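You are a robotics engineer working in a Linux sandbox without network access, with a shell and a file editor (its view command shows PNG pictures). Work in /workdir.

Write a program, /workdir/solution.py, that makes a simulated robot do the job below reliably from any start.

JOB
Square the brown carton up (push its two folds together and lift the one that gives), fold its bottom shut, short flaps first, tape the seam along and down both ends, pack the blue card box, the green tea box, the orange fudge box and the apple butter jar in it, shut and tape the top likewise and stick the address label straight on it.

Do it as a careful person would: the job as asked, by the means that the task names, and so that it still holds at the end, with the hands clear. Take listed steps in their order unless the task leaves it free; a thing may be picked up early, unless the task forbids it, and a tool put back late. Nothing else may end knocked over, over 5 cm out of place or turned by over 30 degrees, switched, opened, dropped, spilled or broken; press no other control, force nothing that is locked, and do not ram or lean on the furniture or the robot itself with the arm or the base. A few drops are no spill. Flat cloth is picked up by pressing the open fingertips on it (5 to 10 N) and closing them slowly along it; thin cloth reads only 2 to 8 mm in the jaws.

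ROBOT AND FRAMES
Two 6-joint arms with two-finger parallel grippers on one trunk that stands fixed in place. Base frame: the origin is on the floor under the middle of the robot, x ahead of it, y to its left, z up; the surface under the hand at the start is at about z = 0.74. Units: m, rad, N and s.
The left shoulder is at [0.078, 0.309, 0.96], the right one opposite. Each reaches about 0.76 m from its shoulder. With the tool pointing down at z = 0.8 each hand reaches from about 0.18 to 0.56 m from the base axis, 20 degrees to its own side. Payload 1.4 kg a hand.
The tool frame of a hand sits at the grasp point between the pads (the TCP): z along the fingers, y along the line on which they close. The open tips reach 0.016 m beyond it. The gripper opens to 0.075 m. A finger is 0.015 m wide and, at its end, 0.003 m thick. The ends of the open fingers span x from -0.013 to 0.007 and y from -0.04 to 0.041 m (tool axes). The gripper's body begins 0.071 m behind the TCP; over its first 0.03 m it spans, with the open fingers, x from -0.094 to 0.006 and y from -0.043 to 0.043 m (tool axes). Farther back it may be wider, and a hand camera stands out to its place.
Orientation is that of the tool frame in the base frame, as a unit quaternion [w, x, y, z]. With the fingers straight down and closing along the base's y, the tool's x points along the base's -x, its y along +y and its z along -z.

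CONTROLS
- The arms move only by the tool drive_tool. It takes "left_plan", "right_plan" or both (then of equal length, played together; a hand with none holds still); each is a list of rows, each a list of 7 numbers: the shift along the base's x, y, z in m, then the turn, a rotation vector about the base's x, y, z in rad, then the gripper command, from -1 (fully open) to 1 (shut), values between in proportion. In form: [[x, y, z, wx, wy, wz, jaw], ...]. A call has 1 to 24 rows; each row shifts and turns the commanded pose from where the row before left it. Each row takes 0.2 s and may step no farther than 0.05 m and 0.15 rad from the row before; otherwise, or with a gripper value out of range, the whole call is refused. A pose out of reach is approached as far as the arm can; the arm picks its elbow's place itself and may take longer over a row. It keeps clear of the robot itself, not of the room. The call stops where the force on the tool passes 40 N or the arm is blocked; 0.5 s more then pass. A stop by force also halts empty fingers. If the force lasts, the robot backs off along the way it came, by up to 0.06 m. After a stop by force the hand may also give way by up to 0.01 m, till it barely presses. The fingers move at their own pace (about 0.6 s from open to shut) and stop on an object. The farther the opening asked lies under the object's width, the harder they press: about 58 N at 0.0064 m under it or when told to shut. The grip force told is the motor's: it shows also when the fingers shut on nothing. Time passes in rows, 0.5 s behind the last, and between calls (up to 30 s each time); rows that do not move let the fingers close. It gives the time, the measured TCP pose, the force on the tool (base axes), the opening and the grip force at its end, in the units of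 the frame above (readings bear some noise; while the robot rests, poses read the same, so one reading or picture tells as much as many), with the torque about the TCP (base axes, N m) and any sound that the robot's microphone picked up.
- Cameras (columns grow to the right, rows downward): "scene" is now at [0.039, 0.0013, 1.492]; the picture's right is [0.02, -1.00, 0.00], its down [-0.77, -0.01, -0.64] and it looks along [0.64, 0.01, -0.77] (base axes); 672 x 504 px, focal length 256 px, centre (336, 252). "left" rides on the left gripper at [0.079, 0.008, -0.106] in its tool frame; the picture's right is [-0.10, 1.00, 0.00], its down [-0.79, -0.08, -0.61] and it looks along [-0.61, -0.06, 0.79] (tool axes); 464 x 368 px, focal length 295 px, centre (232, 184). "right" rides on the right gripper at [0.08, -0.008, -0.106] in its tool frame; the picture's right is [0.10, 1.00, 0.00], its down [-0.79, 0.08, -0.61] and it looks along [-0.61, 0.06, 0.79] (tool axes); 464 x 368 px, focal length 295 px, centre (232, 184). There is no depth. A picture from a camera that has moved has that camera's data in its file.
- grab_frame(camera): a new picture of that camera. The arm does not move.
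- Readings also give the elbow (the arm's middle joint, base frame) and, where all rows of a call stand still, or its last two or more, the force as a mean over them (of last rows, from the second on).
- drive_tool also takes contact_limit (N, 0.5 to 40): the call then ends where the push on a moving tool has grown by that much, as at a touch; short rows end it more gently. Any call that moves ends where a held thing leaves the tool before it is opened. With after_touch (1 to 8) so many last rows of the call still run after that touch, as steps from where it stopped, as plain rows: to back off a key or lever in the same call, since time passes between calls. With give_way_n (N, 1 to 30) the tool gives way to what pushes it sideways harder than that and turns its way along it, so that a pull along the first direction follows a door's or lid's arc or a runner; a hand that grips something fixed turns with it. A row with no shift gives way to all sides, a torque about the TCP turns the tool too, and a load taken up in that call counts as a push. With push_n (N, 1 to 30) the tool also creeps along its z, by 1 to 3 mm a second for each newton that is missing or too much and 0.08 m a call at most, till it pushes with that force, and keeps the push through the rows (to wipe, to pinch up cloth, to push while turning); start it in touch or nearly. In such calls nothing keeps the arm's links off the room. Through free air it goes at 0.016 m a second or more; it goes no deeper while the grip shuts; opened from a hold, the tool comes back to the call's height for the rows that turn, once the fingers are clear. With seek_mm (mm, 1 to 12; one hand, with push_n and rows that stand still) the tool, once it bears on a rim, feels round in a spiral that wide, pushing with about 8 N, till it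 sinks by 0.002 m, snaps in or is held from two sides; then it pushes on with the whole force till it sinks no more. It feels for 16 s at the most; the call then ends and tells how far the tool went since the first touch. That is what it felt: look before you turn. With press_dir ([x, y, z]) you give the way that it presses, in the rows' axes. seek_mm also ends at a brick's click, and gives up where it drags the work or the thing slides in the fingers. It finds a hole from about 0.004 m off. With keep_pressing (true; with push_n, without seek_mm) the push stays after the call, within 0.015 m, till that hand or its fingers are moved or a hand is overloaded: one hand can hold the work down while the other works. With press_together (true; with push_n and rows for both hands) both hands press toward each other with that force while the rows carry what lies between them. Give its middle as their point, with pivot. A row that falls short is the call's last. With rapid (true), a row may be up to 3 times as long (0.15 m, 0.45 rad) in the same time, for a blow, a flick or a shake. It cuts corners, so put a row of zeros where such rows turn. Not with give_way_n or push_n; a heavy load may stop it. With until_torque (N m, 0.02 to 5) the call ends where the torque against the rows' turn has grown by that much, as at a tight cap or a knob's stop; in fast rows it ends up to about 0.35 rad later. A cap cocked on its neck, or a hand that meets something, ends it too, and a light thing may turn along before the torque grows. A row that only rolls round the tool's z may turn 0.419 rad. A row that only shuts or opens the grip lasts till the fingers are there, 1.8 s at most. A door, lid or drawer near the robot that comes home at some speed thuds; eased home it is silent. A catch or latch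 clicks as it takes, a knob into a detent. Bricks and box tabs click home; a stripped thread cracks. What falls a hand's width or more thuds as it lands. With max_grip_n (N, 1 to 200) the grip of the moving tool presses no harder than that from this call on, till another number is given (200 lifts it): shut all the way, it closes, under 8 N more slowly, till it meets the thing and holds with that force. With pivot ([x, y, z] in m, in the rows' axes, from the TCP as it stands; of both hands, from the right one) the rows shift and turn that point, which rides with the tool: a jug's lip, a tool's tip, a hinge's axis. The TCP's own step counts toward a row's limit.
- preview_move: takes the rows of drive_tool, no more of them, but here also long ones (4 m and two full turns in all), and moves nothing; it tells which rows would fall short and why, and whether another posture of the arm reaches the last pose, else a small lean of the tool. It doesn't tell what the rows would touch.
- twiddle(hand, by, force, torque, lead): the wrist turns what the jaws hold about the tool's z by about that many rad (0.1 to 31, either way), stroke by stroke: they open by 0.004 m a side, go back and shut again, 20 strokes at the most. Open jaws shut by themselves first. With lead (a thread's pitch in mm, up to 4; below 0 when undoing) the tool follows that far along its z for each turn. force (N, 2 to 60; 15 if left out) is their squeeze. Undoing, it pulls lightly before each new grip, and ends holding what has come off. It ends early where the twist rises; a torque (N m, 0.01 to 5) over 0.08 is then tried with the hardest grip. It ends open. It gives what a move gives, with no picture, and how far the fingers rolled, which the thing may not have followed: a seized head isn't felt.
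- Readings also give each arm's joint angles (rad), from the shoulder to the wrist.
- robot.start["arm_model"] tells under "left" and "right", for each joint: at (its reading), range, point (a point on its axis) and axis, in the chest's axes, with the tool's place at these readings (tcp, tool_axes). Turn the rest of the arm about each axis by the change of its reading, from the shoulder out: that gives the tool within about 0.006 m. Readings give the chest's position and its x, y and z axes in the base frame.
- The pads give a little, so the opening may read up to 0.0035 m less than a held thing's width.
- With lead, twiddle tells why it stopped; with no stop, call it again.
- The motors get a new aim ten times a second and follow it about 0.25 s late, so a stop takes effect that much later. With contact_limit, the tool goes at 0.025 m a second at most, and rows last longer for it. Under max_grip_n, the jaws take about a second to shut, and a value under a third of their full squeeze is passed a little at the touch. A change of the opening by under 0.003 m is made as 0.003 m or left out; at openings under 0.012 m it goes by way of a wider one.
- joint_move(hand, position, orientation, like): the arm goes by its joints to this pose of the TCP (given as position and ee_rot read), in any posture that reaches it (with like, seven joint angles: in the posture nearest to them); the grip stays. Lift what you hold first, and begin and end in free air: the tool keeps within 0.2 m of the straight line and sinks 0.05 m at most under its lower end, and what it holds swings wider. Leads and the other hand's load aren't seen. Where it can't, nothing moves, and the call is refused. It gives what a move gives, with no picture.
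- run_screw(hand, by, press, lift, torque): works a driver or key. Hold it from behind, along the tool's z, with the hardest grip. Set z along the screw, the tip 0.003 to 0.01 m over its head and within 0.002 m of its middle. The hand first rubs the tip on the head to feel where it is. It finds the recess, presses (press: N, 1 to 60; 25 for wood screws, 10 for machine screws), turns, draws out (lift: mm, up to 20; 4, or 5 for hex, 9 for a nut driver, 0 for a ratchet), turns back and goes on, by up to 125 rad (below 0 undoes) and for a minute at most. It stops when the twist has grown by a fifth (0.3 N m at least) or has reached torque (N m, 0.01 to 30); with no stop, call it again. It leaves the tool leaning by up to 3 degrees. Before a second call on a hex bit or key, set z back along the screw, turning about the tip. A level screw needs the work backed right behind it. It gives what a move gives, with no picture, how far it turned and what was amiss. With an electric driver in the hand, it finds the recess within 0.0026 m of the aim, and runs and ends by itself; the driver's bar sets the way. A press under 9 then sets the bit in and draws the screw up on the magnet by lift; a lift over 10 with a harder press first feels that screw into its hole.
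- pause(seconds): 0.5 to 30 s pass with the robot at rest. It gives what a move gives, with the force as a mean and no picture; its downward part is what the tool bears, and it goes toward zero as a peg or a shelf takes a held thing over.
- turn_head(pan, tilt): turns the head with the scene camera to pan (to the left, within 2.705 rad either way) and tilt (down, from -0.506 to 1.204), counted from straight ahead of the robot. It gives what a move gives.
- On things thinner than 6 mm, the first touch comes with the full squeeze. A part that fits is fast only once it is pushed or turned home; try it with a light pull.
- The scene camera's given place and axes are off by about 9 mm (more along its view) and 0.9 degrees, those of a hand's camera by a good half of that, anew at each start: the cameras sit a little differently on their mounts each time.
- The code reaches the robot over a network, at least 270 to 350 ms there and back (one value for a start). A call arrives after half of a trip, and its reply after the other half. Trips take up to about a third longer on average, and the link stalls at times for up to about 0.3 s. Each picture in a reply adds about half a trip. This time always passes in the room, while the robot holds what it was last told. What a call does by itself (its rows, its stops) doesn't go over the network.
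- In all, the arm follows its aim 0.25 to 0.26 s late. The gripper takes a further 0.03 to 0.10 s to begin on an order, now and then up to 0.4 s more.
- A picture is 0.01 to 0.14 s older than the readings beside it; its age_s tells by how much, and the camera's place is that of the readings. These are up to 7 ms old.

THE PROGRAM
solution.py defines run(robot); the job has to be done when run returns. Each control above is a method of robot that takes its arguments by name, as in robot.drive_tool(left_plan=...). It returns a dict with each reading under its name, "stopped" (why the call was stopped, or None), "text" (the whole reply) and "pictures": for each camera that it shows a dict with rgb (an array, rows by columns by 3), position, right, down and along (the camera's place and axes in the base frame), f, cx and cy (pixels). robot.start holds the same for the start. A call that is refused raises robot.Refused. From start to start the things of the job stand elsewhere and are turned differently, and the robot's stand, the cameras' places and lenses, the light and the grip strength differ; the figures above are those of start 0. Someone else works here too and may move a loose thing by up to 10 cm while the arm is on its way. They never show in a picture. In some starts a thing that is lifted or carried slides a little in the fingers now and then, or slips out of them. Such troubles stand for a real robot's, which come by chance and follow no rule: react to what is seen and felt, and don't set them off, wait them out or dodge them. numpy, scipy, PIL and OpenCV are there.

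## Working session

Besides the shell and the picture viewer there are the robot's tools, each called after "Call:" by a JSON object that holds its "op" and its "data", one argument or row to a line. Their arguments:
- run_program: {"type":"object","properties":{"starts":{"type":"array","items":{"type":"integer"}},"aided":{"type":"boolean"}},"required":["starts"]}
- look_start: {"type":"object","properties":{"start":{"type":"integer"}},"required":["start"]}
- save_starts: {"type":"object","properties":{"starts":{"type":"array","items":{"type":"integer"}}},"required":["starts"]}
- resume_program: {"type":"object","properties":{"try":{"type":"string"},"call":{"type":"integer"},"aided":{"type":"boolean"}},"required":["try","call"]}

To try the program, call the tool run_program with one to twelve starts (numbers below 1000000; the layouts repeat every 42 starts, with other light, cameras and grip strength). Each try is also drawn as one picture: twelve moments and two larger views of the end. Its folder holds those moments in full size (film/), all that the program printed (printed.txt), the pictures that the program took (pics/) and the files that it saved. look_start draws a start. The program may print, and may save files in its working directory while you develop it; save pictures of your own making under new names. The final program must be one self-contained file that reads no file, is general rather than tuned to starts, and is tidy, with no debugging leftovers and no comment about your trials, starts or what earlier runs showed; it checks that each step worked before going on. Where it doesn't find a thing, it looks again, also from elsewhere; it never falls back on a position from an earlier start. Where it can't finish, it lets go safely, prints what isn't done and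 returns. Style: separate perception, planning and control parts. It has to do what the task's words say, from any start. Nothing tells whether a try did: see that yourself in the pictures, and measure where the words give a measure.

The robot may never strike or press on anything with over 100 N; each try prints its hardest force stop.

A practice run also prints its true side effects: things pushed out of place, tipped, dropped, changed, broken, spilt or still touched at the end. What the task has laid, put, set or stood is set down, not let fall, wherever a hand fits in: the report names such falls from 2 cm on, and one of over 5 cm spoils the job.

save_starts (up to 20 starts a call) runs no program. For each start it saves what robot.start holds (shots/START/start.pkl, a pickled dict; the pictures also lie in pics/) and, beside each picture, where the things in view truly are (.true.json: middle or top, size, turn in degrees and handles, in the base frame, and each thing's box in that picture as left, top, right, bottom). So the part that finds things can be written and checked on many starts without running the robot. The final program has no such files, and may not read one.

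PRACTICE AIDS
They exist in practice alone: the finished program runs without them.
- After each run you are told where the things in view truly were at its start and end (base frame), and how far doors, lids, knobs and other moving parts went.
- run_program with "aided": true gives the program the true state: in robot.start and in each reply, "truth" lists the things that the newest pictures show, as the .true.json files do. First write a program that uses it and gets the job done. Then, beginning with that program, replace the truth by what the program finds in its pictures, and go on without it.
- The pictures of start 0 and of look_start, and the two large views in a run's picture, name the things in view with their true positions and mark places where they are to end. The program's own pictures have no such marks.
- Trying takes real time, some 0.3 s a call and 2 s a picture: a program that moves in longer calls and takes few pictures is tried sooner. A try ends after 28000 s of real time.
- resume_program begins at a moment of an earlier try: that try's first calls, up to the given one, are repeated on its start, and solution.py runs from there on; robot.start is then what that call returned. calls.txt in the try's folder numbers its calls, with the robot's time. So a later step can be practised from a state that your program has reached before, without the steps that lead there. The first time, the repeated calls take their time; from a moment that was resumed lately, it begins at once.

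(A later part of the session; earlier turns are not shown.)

```bash
cd /workdir; cat places_a.txt; ps aux | grep t_places | head; wc -l src/*.py
```

```text
 6 P L638,203  !! {'there is no room to move the thing': 1504, 'the right hand has no room for the move': 13, 'the left hand has no room for the move': 21, "the place is too near the table's edge": 28, 'the right hand has no reach for the move': 3} ['choose_places', 'cheapest'] 71s
10  L727,194 c8 47 -27   0 | 40 -13  36 | 47 -13  20 | 47 -15  38 stay g2 55 -71  10 clear gLaLbL pack BGOA 43s
13  L635,270 c6 41 -29  -6 | 40 -13  36 | 47 -13  10 | 45 -11  38 stay g2 55 -71  10 clear gLoLaRbL pack BGOA 50s
18  L755,215  !! {"the place is too near the table's edge": 192, 'the left hand has no room for the move': 33, 'the right hand has no room for the move': 108, 'the right hand has no reach for the move': 135} ['choose_places', 'cheapest'] 14s
41  L669,202 c6 44 -23  -5 | 40 -13  36 | 45 -15  20 | 47 -15  38      g2 55 -71  10 clear gLoRbL pack bGOA 50s
14 P L640,234 c6 43 -19   0 | 40 -13  36 | 47 -13  20 | 45 -11  38      g1 58 -63  20 clear  pack bGOA 43s
 3  L680,197 c6 46 -19   0 | 40 -13  36 | 47 -13  10 | 45 -11  38      g2 60 -61  20 clear gLbL pack (g)BGOA 39s
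 0  L746,215  !! {'the left hand has no room for the move': 45, "the place is too near the table's edge": 179, 'the right hand has no room for the move': 108, 'the right hand has no reach for the move': 136} ['choose_places', 'cheapest'] 14s
 1 P L640,204 c2 46 -17   0 | 40 -13  36 | 47 -13  10 | 45 -11  38      g1 58 -58  20 clear aL pack BGOA 36s
 2  L638,263 c3 46 -15  -5 | 40 -13  36 | 47 -13  10 | 45 -11  38      g2 58 -58  20 clear  pack BGOA 41s
 4  L685,227 c3 43 -15   5 | 40 -13  36 | 47 -13  10 | 45 -11  38      g2 60 -58  20 clear aL pack bGOA 38s
 5  L764,178 c2 46 -17   0 | 42 -15  36 | 47 -13  10 | 45 -11  38      g1 63 -53  30 clear  pack BGOA 31s
 7  L642,242 c2 46 -17   0 | 40 -13  36 | 47 -13  10 | 45 -11  38      g1 60 -61  20 clear aL pack BGOA 37s
 8 P L640,229 c6 43 -17   0 | 40 -13  36 | 47 -13  10 | 47 -15  38      g2 58 -61  20 clear bLaLgL pack BGOA 38s
 9 P L640,210 c2 46 -17   0 | 40 -13  36 | 47 -13  10 | 45 -11  38      g1 55 -61  20 clear aL pack BgOA 38s
11 P L640,190 c2 46 -17   0 | 40 -13  36 | 47 -13  10 | 45 -11  38      g1 55 -61  20 clear aL pack bGOA 37s
12  L669,234  !! {"the place is too near the table's edge": 379, 'the left hand has no reach for the move': 554, 'there is no room to move the thing': 601, 'the right hand has no room for the move': 23, 'the right hand has no reach for the move': 8, 'the left hand has no room for the move': 4} ['choose_places', 'cheapest'] 79s
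agent    20445  0.0  0.0   4320  2620 ?        S    02:49   0:00 grep t_places
   150 src/10_geometry.py
   145 src/20_robot.py
   268 src/30_things.py
   413 src/40_perception.py
   236 src/50_planning.py
   501 src/60_scripts.py
   139 src/65_places.py
   234 src/70_control.py
   111 src/75_eye.py
   627 src/80_job.py
    70 src/hook.py
  2894 total
```

```bash
cd /workdir; cat src/70_control.py src/75_eye.py
```

```text
# ======================================================================================
# Control
# ======================================================================================

class Driver:
    """Moves the arms along paths. A push is made by aiming beyond the place with the soft joints."""

    def __init__(self, robot):
        self.robot = robot
        self.reading = dict(robot.start)
        self.heard = set()
        self.aim = {arm: self.read_pose(arm) for arm in ARMS}       # what the robot has last been told
        self.key = {arm: Path(arm, self.where(arm), self.pose(arm).axes, self.gap(arm)) for arm in ARMS}
        self.bias, self.give = dict.fromkeys(ARMS, NIL), dict.fromkeys(ARMS, NIL)
        self.load = dict.fromkeys(ARMS)         # weight and its centre in the tool frame
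        self.bracing = None                     # the arm that takes up the other's push, till the next move

    def joints(self, arm):
        return np.array(self.reading[f'{arm.name}_joint angles'])[[0, 1, 3, 4, 5, 6]]

    def pose(self, arm):
        return Frame(*arm.chain(self.joints(arm))[:2])

    def read_pose(self, arm):
        """The pose as the robot reckons it, in which its rows count."""
        w, x, y, z = self.reading[f'{arm.name}_ee_rot']
        return Frame(V(*self.reading[f'{arm.name}_position']), Rotation.from_quat([x, y, z, w]).as_matrix())

    def gap(self, arm):
        return self.reading[f'{arm.name}_finger_gap']

    def is_parked(self, arm):
        return np.abs(self.joints(arm) - Arm.PARKED).max() < 0.15

    def where(self, arm, spot=TIP):
        return self.pose(arm).place(spot)

    def here(self, arm):
        """The hand's measured pose as a path of one key."""
        key, pose = self.key[arm], self.pose(arm)
        return replace(key, points=pose.place(key.spot), turns=pose.axes, pushes=NIL)

    def error(self, arm):
        """From where the hand's spot is to where it should be."""
        key = self.key[arm]
        return key.points[0] - self.where(arm, key.spot)

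    def restart(self, arm):
        """Go on from where the hand is."""
        self.key[arm], self.bias[arm], self.give[arm] = self.here(arm), NIL, NIL

    def call(self, name, **arguments):
        try:
            reply = getattr(self.robot, name)(**arguments)
        except self.robot.Refused as refusal:
            raise Setback(f'{name} was refused: {refusal}') from None
        self.reading.update(reply)
        self.heard.update((reply.get('heard') or '').split(', '))
        return reply

    def pause(self, seconds):
        self.call('pause', seconds=seconds)

    def command(self, paths, **options):
        """Send the keys of the paths, which are close together, as rows."""
        if self.bracing and all(path.arm is not self.bracing for path in paths):
            paths = [*paths, self.key[self.bracing][[0] * len(paths[0])]]
        courses, self.bracing = {}, None
        for path in paths:
            arm = path.arm
            joints = replace(path, pushes=path.pushes + self.bias[arm]).aims()[0]
            if self.load[arm]:
                weight, centre = self.load[arm]
                joints = joints + weight * arm.jacobian(path.joints()[0], centre)[..., 2] / Arm.STIFFNESS
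            tcp, turns = arm.ideal(joints.clip(Arm.LOW + (0.02, 0.02, 0.4, 0.02, 0.1, 0.02), Arm.HIGH - 0.02))[:2]
            courses[arm] = (Path(arm, self.aim[arm].origin, self.aim[arm].axes, path.gaps[0], spot=NIL)
                            + Path(arm, tcp, turns, path.gaps, spot=NIL))
        counts = np.max([course.steps(0.048) for course in courses.values()], 0)
        courses = {arm: course[:1] + course.divided(counts) for arm, course in courses.items()}
        for first in range(0, counts.sum(), 24):
            plans = {}
            for arm, course in courses.items():
                part = course[first:first + 25]
                plans[f'{arm.name}_plan'] = np.c_[np.diff(part.points, axis=0),
                                                  turn_between(part.turns[:-1], part.turns[1:]),
                                                  np.clip(1 - 2 * part.gaps[1:] / OPEN, -1, 1)].tolist()
            reply = self.call('drive_tool', **plans, **options)
            if reply['stopped']:
                for arm in ARMS:
                    self.aim[arm] = self.read_pose(arm)
                    self.restart(arm)
                raise Setback(reply['stopped'])
            short = re.findall(r'(\w+) hand out of reach.*?row (\d+).*?short by ([\d.]+) m and ([\d.]+) rad', reply['text'])
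            for arm, course in courses.items():
                self.note_aim(arm, course[first:first + 25], short)
            if short:
                raise Setback(f'the {short[0][0]} arm fell short')
        for path in paths:
            self.key[path.arm] = path[-1:].shifted(-self.give[path.arm])

    def note_aim(self, arm, rows, short):
        """The robot's aim stays where the rows got to; a row that falls short is the last, and is gone only in part."""
        if short:
            rows = rows[:int(short[0][1]) + 1]
            self.restart(arm)
        shift, turn = rows.points[-2] - rows.points[-1], turn_between(rows.turns[-1], rows.turns[-2])
        lacking = max([0, *(min(max(float(metres) / (length(shift) + 1e-3), float(angle) / (length(turn) + 0.05)), 1)
                            for name, _, metres, angle in short if name == arm.name)])
        self.aim[arm] = Frame(rows.points[-1] + lacking * shift, turn_of(lacking * turn) @ rows.turns[-1])

    def follow(self, *paths, step=0.02, every=200, steer=(), press=(), guard=None, until=None):
        """Go along the paths together, looking at the readings after every so many rows.

        Arms in steer are brought back to their paths. Arms in press are steered across their push
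        and go along it as far as it takes to keep it up. A lag over guard is a setback, and the
        sound named in until ends the move.
        """
        courses = [self.key[path.arm] + path for path in paths]
        if any(course[1:].joints()[1].min() < -0.02 for course in courses):
            raise Setback('the move is out of reach')
        counts = np.max([course.steps(step) for course in courses], 0)
        courses = [course.divided(counts) for course in courses]
        for first in range(0, counts.sum(), every):
            for course in courses:
                self.swing_bias(course.arm, course.pushes[first])
            self.command([course[first:first + every].shifted(self.give[course.arm]) for course in courses])
            for path in paths:
                if guard and length(self.error(path.arm)) > guard:
                    raise Setback(f'the {path.arm.name} hand met something')
                if path.arm in steer or path.arm in press:
                    self.correct(path.arm, path.arm in press)
            if until in self.heard:
                break

    def bear(self, path, guard=0.025, keep=0.6):
        """Push a stiff crease along a path, and wait where it lags. The other hand takes up the push.

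        Of what had to be added to the push at one key, only a share is kept for the next.
        """
        arm, holder = path.arm, other(path.arm)
        course = self.key[arm] + path
        course = course.divided(course.steps(0.012))
        self.felt(holder)
        held = self.key[holder].shifted(-self.error(holder) * (1, 1, 0))
        share = 0.8 * (length(held.pushes[0]) > 1 or 0.001 < self.gap(holder) < 0.01)
        for key in (course[i:i + 1] for i in range(len(course))):
            self.swing_bias(arm, key.pushes[0])
            self.bias[arm] = keep * self.bias[arm]
            for _ in range(4):
                back = share * (key.pushes + self.bias[arm]) * (1, 1, 0)
                self.command([key, replace(held, pushes=held.pushes - back)])
                self.bracing, self.key[holder], lag = holder, held, length(self.error(arm))
                self.correct(arm)
                self.correct(holder, pressing=True)
                self.give[holder] = NIL
                if lag < 0.009:
                    break
            if lag > guard:
                raise Setback(f'the {arm.name} hand met something')

    def swing_bias(self, arm, push):
        """What a push has lacked turns along with it."""
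        before = self.key[arm].pushes[0]
        if min(length(before), length(push)) > 1 and before @ push > 0:
            self.bias[arm] = turn_of(np.cross(before, push) / length(before) / length(push)) @ self.bias[arm]

    def correct(self, arm, pressing=False):
        key, error = self.key[arm], self.error(arm)
        directions = np.eye(3)
        self.give[arm] = NIL
        if pressing and length(key.pushes[0]) > 1:
            normal, *across = np.linalg.svd(key.pushes)[2]
            directions = np.array(across)
            self.bias[arm] = self.bias[arm] - normal * (self.bias[arm] @ normal)
            self.give[arm] = -normal * np.clip(error @ normal, -0.025, 0.025)
        jacobian = arm.jacobian(self.joints(arm), key.spot) @ directions.T
        softness = jacobian.T @ (jacobian / Arm.STIFFNESS[:, None])
        bias = self.bias[arm] + 0.6 * np.linalg.solve(softness, directions @ error) @ directions
        self.bias[arm] = bias * min(1, (4 if pressing else 7) / max(length(bias), 1e-9))

    def felt(self, arm):
        """How far off its path a pressing hand has met the surface; it goes on from there."""
        give, self.give[arm] = self.give[arm], NIL
        self.key[arm] = self.key[arm].shifted(give)
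        return give

    def settle(self, *arms, within=0.0015, tries=5):
        """Work off what friction leaves between free hands and their places."""
        for _ in range(tries):
            off = [arm for arm in arms if length(self.error(arm)) > within]
            if not off:
                break
            for arm in off:
                self.correct(arm)
            self.command([self.key[arm] for arm in off])

    def relax(self, *arms):
        """Stop pushing and stay where the hands are."""
        for arm in arms:
            self.bias[arm] = self.give[arm] = NIL
            self.key[arm] = replace(self.here(arm), pushes=self.key[arm].pushes)
        self.follow(*[self.here(arm) for arm in arms])

    def unload(self, arm):
        self.load[arm], self.key[arm] = None, replace(self.key[arm], held=None)

    def grip(self, arm, gap, force=200):
        """Move the fingers alone and tell the opening that they come to."""
        self.key[arm] = replace(self.key[arm], gaps=gap)
        jaw = float(np.clip(1 - 2 * gap / OPEN, -1, 1))
        self.call('drive_tool', **{f'{arm.name}_plan': [[0] * 6 + [jaw]]}, max_grip_n=force)
        return self.gap(arm)

    def travel(self, path, room):
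        """Go through free air to the first key of a path."""
        arm, goal = path.arm, replace(path[:1], pushes=NIL)
        room = room.solid().beside(self.here(other(arm)))
        gap = max(goal.gaps[0], self.gap(arm)) if goal.held is None else self.gap(arm)
        postures = [self.joints(arm), *room.route(arm, self.joints(arm), goal.joints()[0][0], gap, goal.held)]
        stride = 0.11 if goal.held is None else 0.07
        joints = np.concatenate([[*np.linspace(a, b, int(np.abs(b - a).max() / stride) + 2)[1:], b]
                                 for a, b in zip(postures, postures[1:])])
        tcp, turns = arm.chain(joints)[:2]
        clear = np.r_[room.clearance(arm, joints[:-1], gap) > 0.025, True]
        gaps = np.where(clear.cumsum() > 0, goal.gaps[0], self.key[arm].gaps[0])    # the jaws wait till they are clear
        self.bias[arm] = self.give[arm] = NIL
        self.command([replace(goal, points=tcp + turns @ goal.spot, turns=turns, gaps=gaps)])
        pose, aim = self.read_pose(arm), self.aim[arm]
        off, skew = pose.origin - aim.origin, turn_between(aim.axes, pose.axes)
        if goal.held is None and length(off) < 0.04:
            share = 0.9 if length(off) > 0.008 or length(skew) > 0.06 else 0.3
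            self.aim[arm] = Frame(aim.origin + share * off, turn_of(share * skew) @ aim.axes)


class Eye:
    """Takes the pictures and keeps the scene up to date."""

    HEAD = ((0, 1.05), (-0.4, 0.95), (0.4, 0.95))

    def __init__(self, driver):
        self.driver = driver
        self.calibration = Calibration()
        self.scene = self.head = self.latest = None
        self.doubted = {}

    def picture(self, camera):
        return self.driver.call('grab_frame', camera=camera)['pictures'][camera]

    def view(self, head=HEAD[0]):
        """A new view by the scene camera, in which the robot counts as not seen."""
        if head != self.head:
            self.driver.call('turn_head', pan=head[0], tilt=head[1])
            self.head = head
        picture = self.picture('scene')
        self.mount = Camera.of(picture)
        view = self.latest = View(self.calibration.camera(self.mount), picture['rgb'])
        view.hidden |= view.mask([PLATFORM.corners()], 2)
        for arm in ARMS:
            view.hide(*arm.balls(self.driver.joints(arm), self.driver.gap(arm)))
        return view

    def hand_view(self, arm):
        picture = self.picture(arm.name)
        camera, read, true = Camera.of(picture), self.driver.read_pose(arm), self.driver.pose(arm)
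        view = View(replace(camera, origin=true.place(read.local(camera.origin)),
                            axes=true.axes @ read.axes.T @ camera.axes), picture['rgb'])
        centres, radii = arm.balls(self.driver.joints(arm), self.driver.gap(arm))
        view.hide(centres[:len(HAND) - 5], radii[:len(HAND) - 5] - 0.004)
        return view

    def find(self, name, finder, view):
        """What the finder finds in the given view or, failing that, in new ones."""
        for head in (None, *self.HEAD):
            if thing := finder(self.view(head) if head else view):
                return thing
        raise Setback(f'the {name} is not to be seen')

    def calibrate(self):
        """Show each fingertip to the scene camera in the postures that tell most."""
        driver, calibration, empty = self.driver, self.calibration, self.view()
        table = self.find('table', find_table, empty)
        leaflet = self.leaflet(table, empty)[0]
        room = Room([table.frame.box((0, -0.7, 0), (0.7, 0.7, 0.075)), *leaflet.boxes()], [])
        empty.hidden |= ~empty.mask(table.hulls())
        for arm in ARMS:
            postures, seen = showing_postures(arm, empty, room.beside(driver.here(other(arm)))), 0
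            while seen < 8 and len(postures):
                joints = postures[np.linalg.det(calibration.doubt(self.mount, arm, postures)).argmax()]
                postures = postures[length(postures - joints) > 0.4]
                driver.travel(posture(arm, joints), room)
                view, sighting = self.view(), (self.mount, arm, driver.joints(arm))
                reach = int(3.5 * np.sqrt(calibration.doubt(*sighting).diagonal().max())) + 2
                if (pixel := find_fingertip(view, empty, driver.pose(arm), reach)) is not None:
                    calibration.add(pixel, *sighting)
                    seen += 1
            driver.travel(posture(arm, Arm.PARKED), room)

    def survey(self):
        view = self.view()
        table = self.find('table', find_table, view)
        scene = self.scene = Scene(table, *self.leaflet(table, view))
        scene.feeder = self.thing(Feeder(0, 0, 0), view)
        scene.gun = self.thing(Gun(0, 0, 0), view)
        scene.goods = {good.name: self.thing(good, view) for good in GOODS}
        self.carton([Carton(0.45, -0.15, 0)], view=view)
        return scene

    def leaflet(self, table, view=None):
        """The leaflet, and the points on it that look like card."""
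        leaflet = self.find('leaflet', lambda view: find_leaflet(view, table), view or self.view())
        return leaflet, brown_print(self.latest, leaflet)

    def thing(self, thing, view=None):
        """Where a good, the feeder or the gun is now."""
        scene, carton = self.scene, self.scene.carton

        def finder(view):
            covered = view.mask(scene.leaflet.hulls() + ([carton.mouth()] if carton and carton.standing else []))
            return find_thing(view, thing, lambda place: scene.table.inset(place) > 0 and not covered[view.pixels(place)])
        return self.find(thing.name, finder, view or self.view())

    def carton(self, shapes, view=None, **free):
        self.scene.carton = self.find('carton', lambda view: find_carton(view, self.scene, shapes, free),
                                      view or self.view())
        return self.scene.carton

    def confirm(self, thing, arm=None):
        """Make sure, with the hands at it, that a thing has not been moved; by a hand's camera if one is named.

        A doubt is not raised again about a thing that a clear look has since found at the same place.
        """
        view, most = (self.hand_view(arm), 0.018) if arm else (self.view(), 0.014)
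        before = self.doubted.pop(thing.name, None)
        if has_moved(view, self.scene, thing, most) and not (before and before.apart(thing) < 0.005):
            self.doubted[thing.name] = thing
            raise Setback(f'the {thing.name} seems to have been moved')

    def gun_grasp(self, before):
        """The right tool's frame in that of the gun that it holds."""
        gun = find_held_gun(self.view(), before, HeldGun(self.driver.pose(RIGHT), GUN_GRASP))
        if not gun:
            raise Setback('the tape gun is not to be seen in the hand')
        return gun.grasp
```

```bash
cd /workdir; sed -n 1,330p src/80_job.py
```

```text
# ======================================================================================
# The job
# ======================================================================================

class Job:
    """The steps of the job. Each looks, acts and checks, and can be begun again after a setback."""

    TRIES = 5
    SQUARE = 83                         # the least angle between the walls that will do
    GOODS_GRIP, LABEL_GRIP = 12, 20
    HALF_FOLDED = 25                    # the angle guessed for a flap that has got away from the finger
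    ROOMY, MOST_PUSH = 0.64, 0.036      # how far off the leaflet should stand, and how far it may be pushed

    def __init__(self, robot):
        self.driver = Driver(robot)
        self.eye = Eye(self.driver)
        self.scene = self.first_scene = self.places = None
        self.wall_taped = False                 # the right wall, where the strip begins, can't be seen
        self.sprung = {}                        # angles to which the flaps go back if the hands let go
        self.carried = {}                       # for a hand: what it carries, and the paths to put that back

    def steps(self):
        return {'find the things': self.survey,
                'make room': self.make_room,
                'square the carton': self.square,
                'stand it bottom up': lambda: self.stand(self.places.upturned),
                'lay the tape gun ready': self.ready_gun,
                'fold the bottom shut': lambda: self.fold(self.places.upturned),
                'tape the bottom': self.tape,
                'lay it on its side': self.tumble,
                'stand it upright': lambda: self.stand(self.places.upright),
                **{f'pack the {name}': lambda name=name: self.pack(name) for name in STOWAGE},
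                'fold the top shut': lambda: self.fold(self.places.upright),
                'tape the top': self.tape,
                'stick the label on': self.label,
                'put the tape gun back': self.return_gun}

    def run(self):
        names = list(self.steps())
        for name, step in self.steps().items():
            if not self.attempt(name, step):
                print('Not done: ' + '; '.join(names[names.index(name):]) + '.')
                return
        self.park()
        print('The carton is packed, taped and labelled.')

    def attempt(self, name, step):
        for _ in range(self.TRIES):
            try:
                step()
                return True
            except Setback as setback:
                print(f'Trying to {name}: {setback}.')
                self.recover()
        return False

    def recover(self):
        """Put down what the hands hold, let go and get clear."""
        if self.sprung:
            self.sprung, self.scene.carton = {}, replace(self.scene.carton, **self.sprung)
        for action in (self.let_go, self.back_off, self.put_down, self.park):
            for arm in ARMS:
                try:
                    action(arm)
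                except Setback as setback:
                    print(f'Getting the {arm.name} hand clear: {setback}.')

    def let_go(self, arm):
        """Stop pushing, and open jaws that pinch something which is not being carried."""
        driver = self.driver
        driver.relax(arm)
        if driver.gap(arm) < 0.01:
            self.carried.pop(arm, None)
            driver.unload(arm)
        if arm not in self.carried and driver.key[arm].gaps[0] == 0 and driver.gap(arm) > 0.001:
            driver.grip(arm, min(driver.gap(arm) + 0.03, OPEN))

    def back_off(self, arm):
        driver = self.driver
        if not driver.is_parked(arm):
            driver.follow(plan_retreat(driver.here(arm), self.room().beside(driver.here(other(arm)))), step=0.015)

    def room(self, *without):
        carried = [thing for thing, _, _ in self.carried.values()]
        return self.scene.room(*without, *carried) if self.scene else UNKNOWN_ROOM

    def park(self, *arms):
        for arm in arms or (RIGHT, LEFT):
            if not self.driver.is_parked(arm):
                self.go(posture(arm, Arm.PARKED))

    def go(self, *paths):
        for path in paths:
            self.driver.travel(path, self.room())

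    def look(self, *shapes, **free):
        """Find the carton with the arms out of the way."""
        self.park()
        return self.eye.carton(shapes or [self.scene.carton], **free)

    def survey(self):
        self.park()
        self.eye.calibrate()
        self.scene = self.eye.survey()
        self.first_scene = replace(self.scene)

    # ---- Carrying ----

    def pick_up(self, thing, take, lift, width, force):
        """Take a thing that reads so wide in the jaws and lift it."""
        driver, arm = self.driver, take.arm
        self.go(take)
        self.eye.confirm(thing, arm if isinstance(thing, Good) else None)
        driver.follow(take, step=0.012, every=4, steer=[arm], guard=0.02)
        driver.settle(arm)
        self.carried[arm] = thing, lift[:1] + replace(take[-1:], gaps=0, held=lift.held), take[::-1]
        if abs(driver.grip(arm, 0, force) - width) > 0.008:
            raise Setback(f'the {thing.name} is not in the jaws')
        driver.relax(arm)
        if isinstance(thing, Gun):
            driver.load[arm] = Gun.WEIGHT, driver.pose(arm).local(thing.frame.place(Gun.CENTRE))
        driver.follow(lift)
        if abs(driver.gap(arm) - width) > 0.008:
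            raise Setback(f'the {thing.name} has slipped')

    def put_down(self, arm, *paths):
        """Set down what a hand carries, at the end of the given way or else where it was taken."""
        driver = self.driver
        if arm not in self.carried:
            return
        lower, leave = paths or self.carried[arm][1:]
        if length(driver.where(arm, NIL) - lower.tcp()[0]) > 0.03:
            self.go(lower)
        driver.follow(lower.shifted(0.004 * UP), step=0.012, every=4, steer=[arm], guard=0.03)
        driver.follow(replace(lower[-1:], pushes=downward(4)), step=0.004)
        driver.unload(arm)
        driver.relax(arm)
        del self.carried[arm]
        driver.grip(arm, leave.gaps[0])
        driver.follow(leave[1:], step=0.015)

    def move(self, good, target, plan):
        take, lift, lower, leave = plan
        self.pick_up(good, take, lift, good.size[1], self.GOODS_GRIP)
        self.go(lower)
        self.put_down(take.arm, lower, leave)
        self.scene.goods[good.name] = target
        self.park()
        self.scene.goods[good.name] = self.eye.thing(target)

    def slide_gun(self, target):
        driver, scene = self.driver, self.scene
        self.park()
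        gun = scene.gun = self.eye.thing(scene.gun)
        if gun.is_near(target, 0.02, 6):
            return
        take, slide, leave = plan_gun_slide(gun, target, self.room(gun))
        self.go(take)
        self.eye.confirm(gun)
        driver.follow(take, step=0.012, every=4, steer=[RIGHT], guard=0.02)
        driver.settle(RIGHT)
        if abs(driver.grip(RIGHT, 0) - Gun.HANDLE) > 0.008:
            driver.grip(RIGHT, GUN_GAP)
            raise Setback('the tape gun is not in the jaws')
        driver.follow(slide, step=0.012, every=6, steer=[RIGHT])
        driver.relax(RIGHT)
        driver.grip(RIGHT, GUN_GAP)
        driver.follow(leave[1:])
        scene.gun = target
        self.park()
        gun = scene.gun = self.eye.thing(target)
        if not gun.is_near(target, 0.03, 12):
            raise Setback('the tape gun is not at its place')

    def return_gun(self):
        self.slide_gun(plan_gun_return(self.scene.gun, self.first_scene.gun, self.room(self.scene.gun)))

    def clear(self, needed, *but):
        """Move the goods that stand where space is needed."""
        goods = self.scene.goods
        for name in sorted(goods, key=lambda name: -goods[name].y):
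            if goods[name] not in but and in_the_way(goods[name], needed):
                self.park()
                good = goods[name] = self.eye.thing(goods[name])
                self.move(good, *plan_clearing(good, self.scene, needed))

    def push_leaflet(self):
        """Push the leaflet back a little if it leaves the carton no room to open."""
        driver, scene = self.driver, self.scene
        distance = min(self.ROOMY, self.first_scene.leaflet.x + self.MOST_PUSH) - scene.leaflet.x
        if distance < 0.01:
            return
        try:
            meet, push = plan_leaflet_push(scene.leaflet, distance, self.room(scene.leaflet))
        except Setback:
            return
        self.go(meet)
        driver.follow(meet)
        driver.settle(RIGHT)
        scene.leaflet = replace(scene.leaflet, x=scene.leaflet.x + distance)
        driver.follow(push[:1], step=0.005, every=3, steer=[RIGHT], guard=0.03)
        driver.relax(RIGHT)
        driver.follow(push[1:])
        self.park()
        scene.leaflet, scene.brown_print = self.eye.leaflet(scene.table)

    def make_room(self):
        scene = self.scene
        if not self.places:
            self.push_leaflet()
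            self.places = choose_places(scene)
        places = self.places
        self.clear(places.needed)
        self.place_flat(self.look())
        scene.gun = self.eye.thing(scene.gun)
        if in_the_way(scene.gun, places.opening):
            try:
                target = plan_gun_parking(scene, places.needed, places.upturned)
            except Setback:
                target = plan_gun_parking(scene, places.opening)
            self.slide_gun(target)

    def ready_gun(self):
        """Bring the gun to where it can be taken up, and draw it nearer first if its handle is too far off."""
        driver, scene = self.driver, self.scene
        for _ in range(3):
            self.park()
            gun = scene.gun = self.eye.thing(scene.gun)
            with suppress(Setback):
                target = plan_gun_parking(scene, self.places.sealing, self.places.upturned)
                break
            behind, pull = plan_gun_pull(gun, self.room(gun))
            self.go(behind)
            self.eye.confirm(gun)
            driver.follow(behind, step=0.012, every=4, steer=[RIGHT], guard=0.02)
            driver.follow(pull, step=0.008)
        else:
            raise Setback('the tape gun is out of reach')
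        if target is not gun:
            self.slide_gun(target)

    # ---- Erecting ----

    def drag(self, flat, paths):
        """Slide the flat carton under the fingertips."""
        driver, arms = self.driver, [path.arm for path in paths]
        self.go(*paths)
        self.eye.confirm(flat)
        driver.follow(*[path[:2] for path in paths], step=0.015, every=3, steer=arms)
        driver.follow(*[path[2:-2] for path in paths], step=0.008, every=3, press=arms)
        driver.follow(*[path[[-3] * 3] for path in paths], every=1, press=arms)
        driver.relax(*arms)
        driver.follow(*[path[-1:] for path in paths])

    def place_flat(self, flat):
        """Bring the carton to its place for squaring, as far as can be, and tell where it has got to."""
        for _ in range(3):
            target = replace(self.places.flat, shear=flat.shear)
            if flat.shear > 40 or flat.is_near(target, 0.018, 5):
                break
            try:
                plan = cheapest(enumerate((ARMS, [RIGHT])), lambda arms: plan_drag(flat, target, self.room(flat), arms), 1)[1]
            except Setback:
                break
            self.drag(flat, plan.paths)
            flat = self.look(target, flat)
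        return flat

    def look_opened(self):
        """Find the lying carton, however far it has opened."""
        carton = self.look(*[replace(self.scene.carton, shear=shear) for shear in (2, 45, 90)], shear=4)
        if carton.shear < 6:
            carton = self.scene.carton = replace(carton, shear=2)
        return carton

    def pin(self, flat, land, nudge, pin, leave):
        """Feel for the table, then for the ledge by which the lower flap juts out, and press on that.

        Tell by how much the ledge is off the planned one.
        """
        driver, amends = self.driver, NIL
        for _ in range(4):
            driver.follow(land[:2], step=0.01, every=3, steer=[LEFT])
            driver.follow(land[2:], step=0.003)
            table = driver.where(LEFT)[2]
            shift = amends + (table - TABLE_Z + 0.0005) * UP
            driver.follow(nudge[:1].shifted(shift), step=0.004)
            driver.follow(nudge[1:].shifted(shift), step=0.004, every=1, steer=[LEFT])
            shift = shift - driver.error(LEFT) * (1, 1, 0)
            driver.follow(pin.shifted(shift), step=0.004)
            layers = round((driver.where(LEFT)[2] - table) / (Carton.CARD + 0.0004) + 0.15)
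            if layers == 1:
                return shift
            amends = amends + (flat.frame.along(0.006, 0, 0.002) if layers < 1 else -0.002 * UP)
            driver.relax(LEFT)
            driver.follow(leave[:2].shifted(shift), step=0.01)
        raise Setback('the fingertip does not find the lower flap')

    def square(self):
        driver = self.driver
        flat = self.place_flat(self.look_opened() if self.scene.carton.shear > 2 else self.look())
        if flat.shear > self.SQUARE:
            return
        land, nudge, pin, leave, meet, arc, back = plan_squaring(flat, self.room(flat))
        self.go(land, meet)
        self.eye.confirm(flat)
        pinned = self.pin(flat, land, nudge, pin, leave)
        along, across = flat.frame.axes.T[:2]
        ahead = (NUDGE + pinned @ along) * along
        driver.follow(meet[:3].shifted(ahead), step=0.01, every=3, steer=[RIGHT])
        driver.follow(meet[3:].shifted(ahead), step=0.003)
        slid = 0.002 - driver.error(RIGHT) @ across
        if slid > 0.024:
            raise Setback('the carton slides away')
        self.scene.carton = replace(flat, shear=90)
        driver.bear(arc.shifted(ahead + slid * across), guard=0.035, keep=1)
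        driver.pause(15)
        driver.relax(RIGHT)
        driver.follow(back.shifted(ahead + slid * across))
        driver.relax(LEFT)
        driver.follow(leave.shifted(pinned), step=0.01)
        if self.look_opened().shear < self.SQUARE:
            raise Setback('the carton is not square')

    def stand(self, target):
        driver, tube = self.driver, self.look()
        enter, hook, pinch, carry, land, leave = plan_raising(tube, target, self.room(tube))
        self.go(enter)
        self.eye.confirm(tube)
        driver.follow(enter, step=0.012, every=3, steer=[LEFT], guard=0.015)
```

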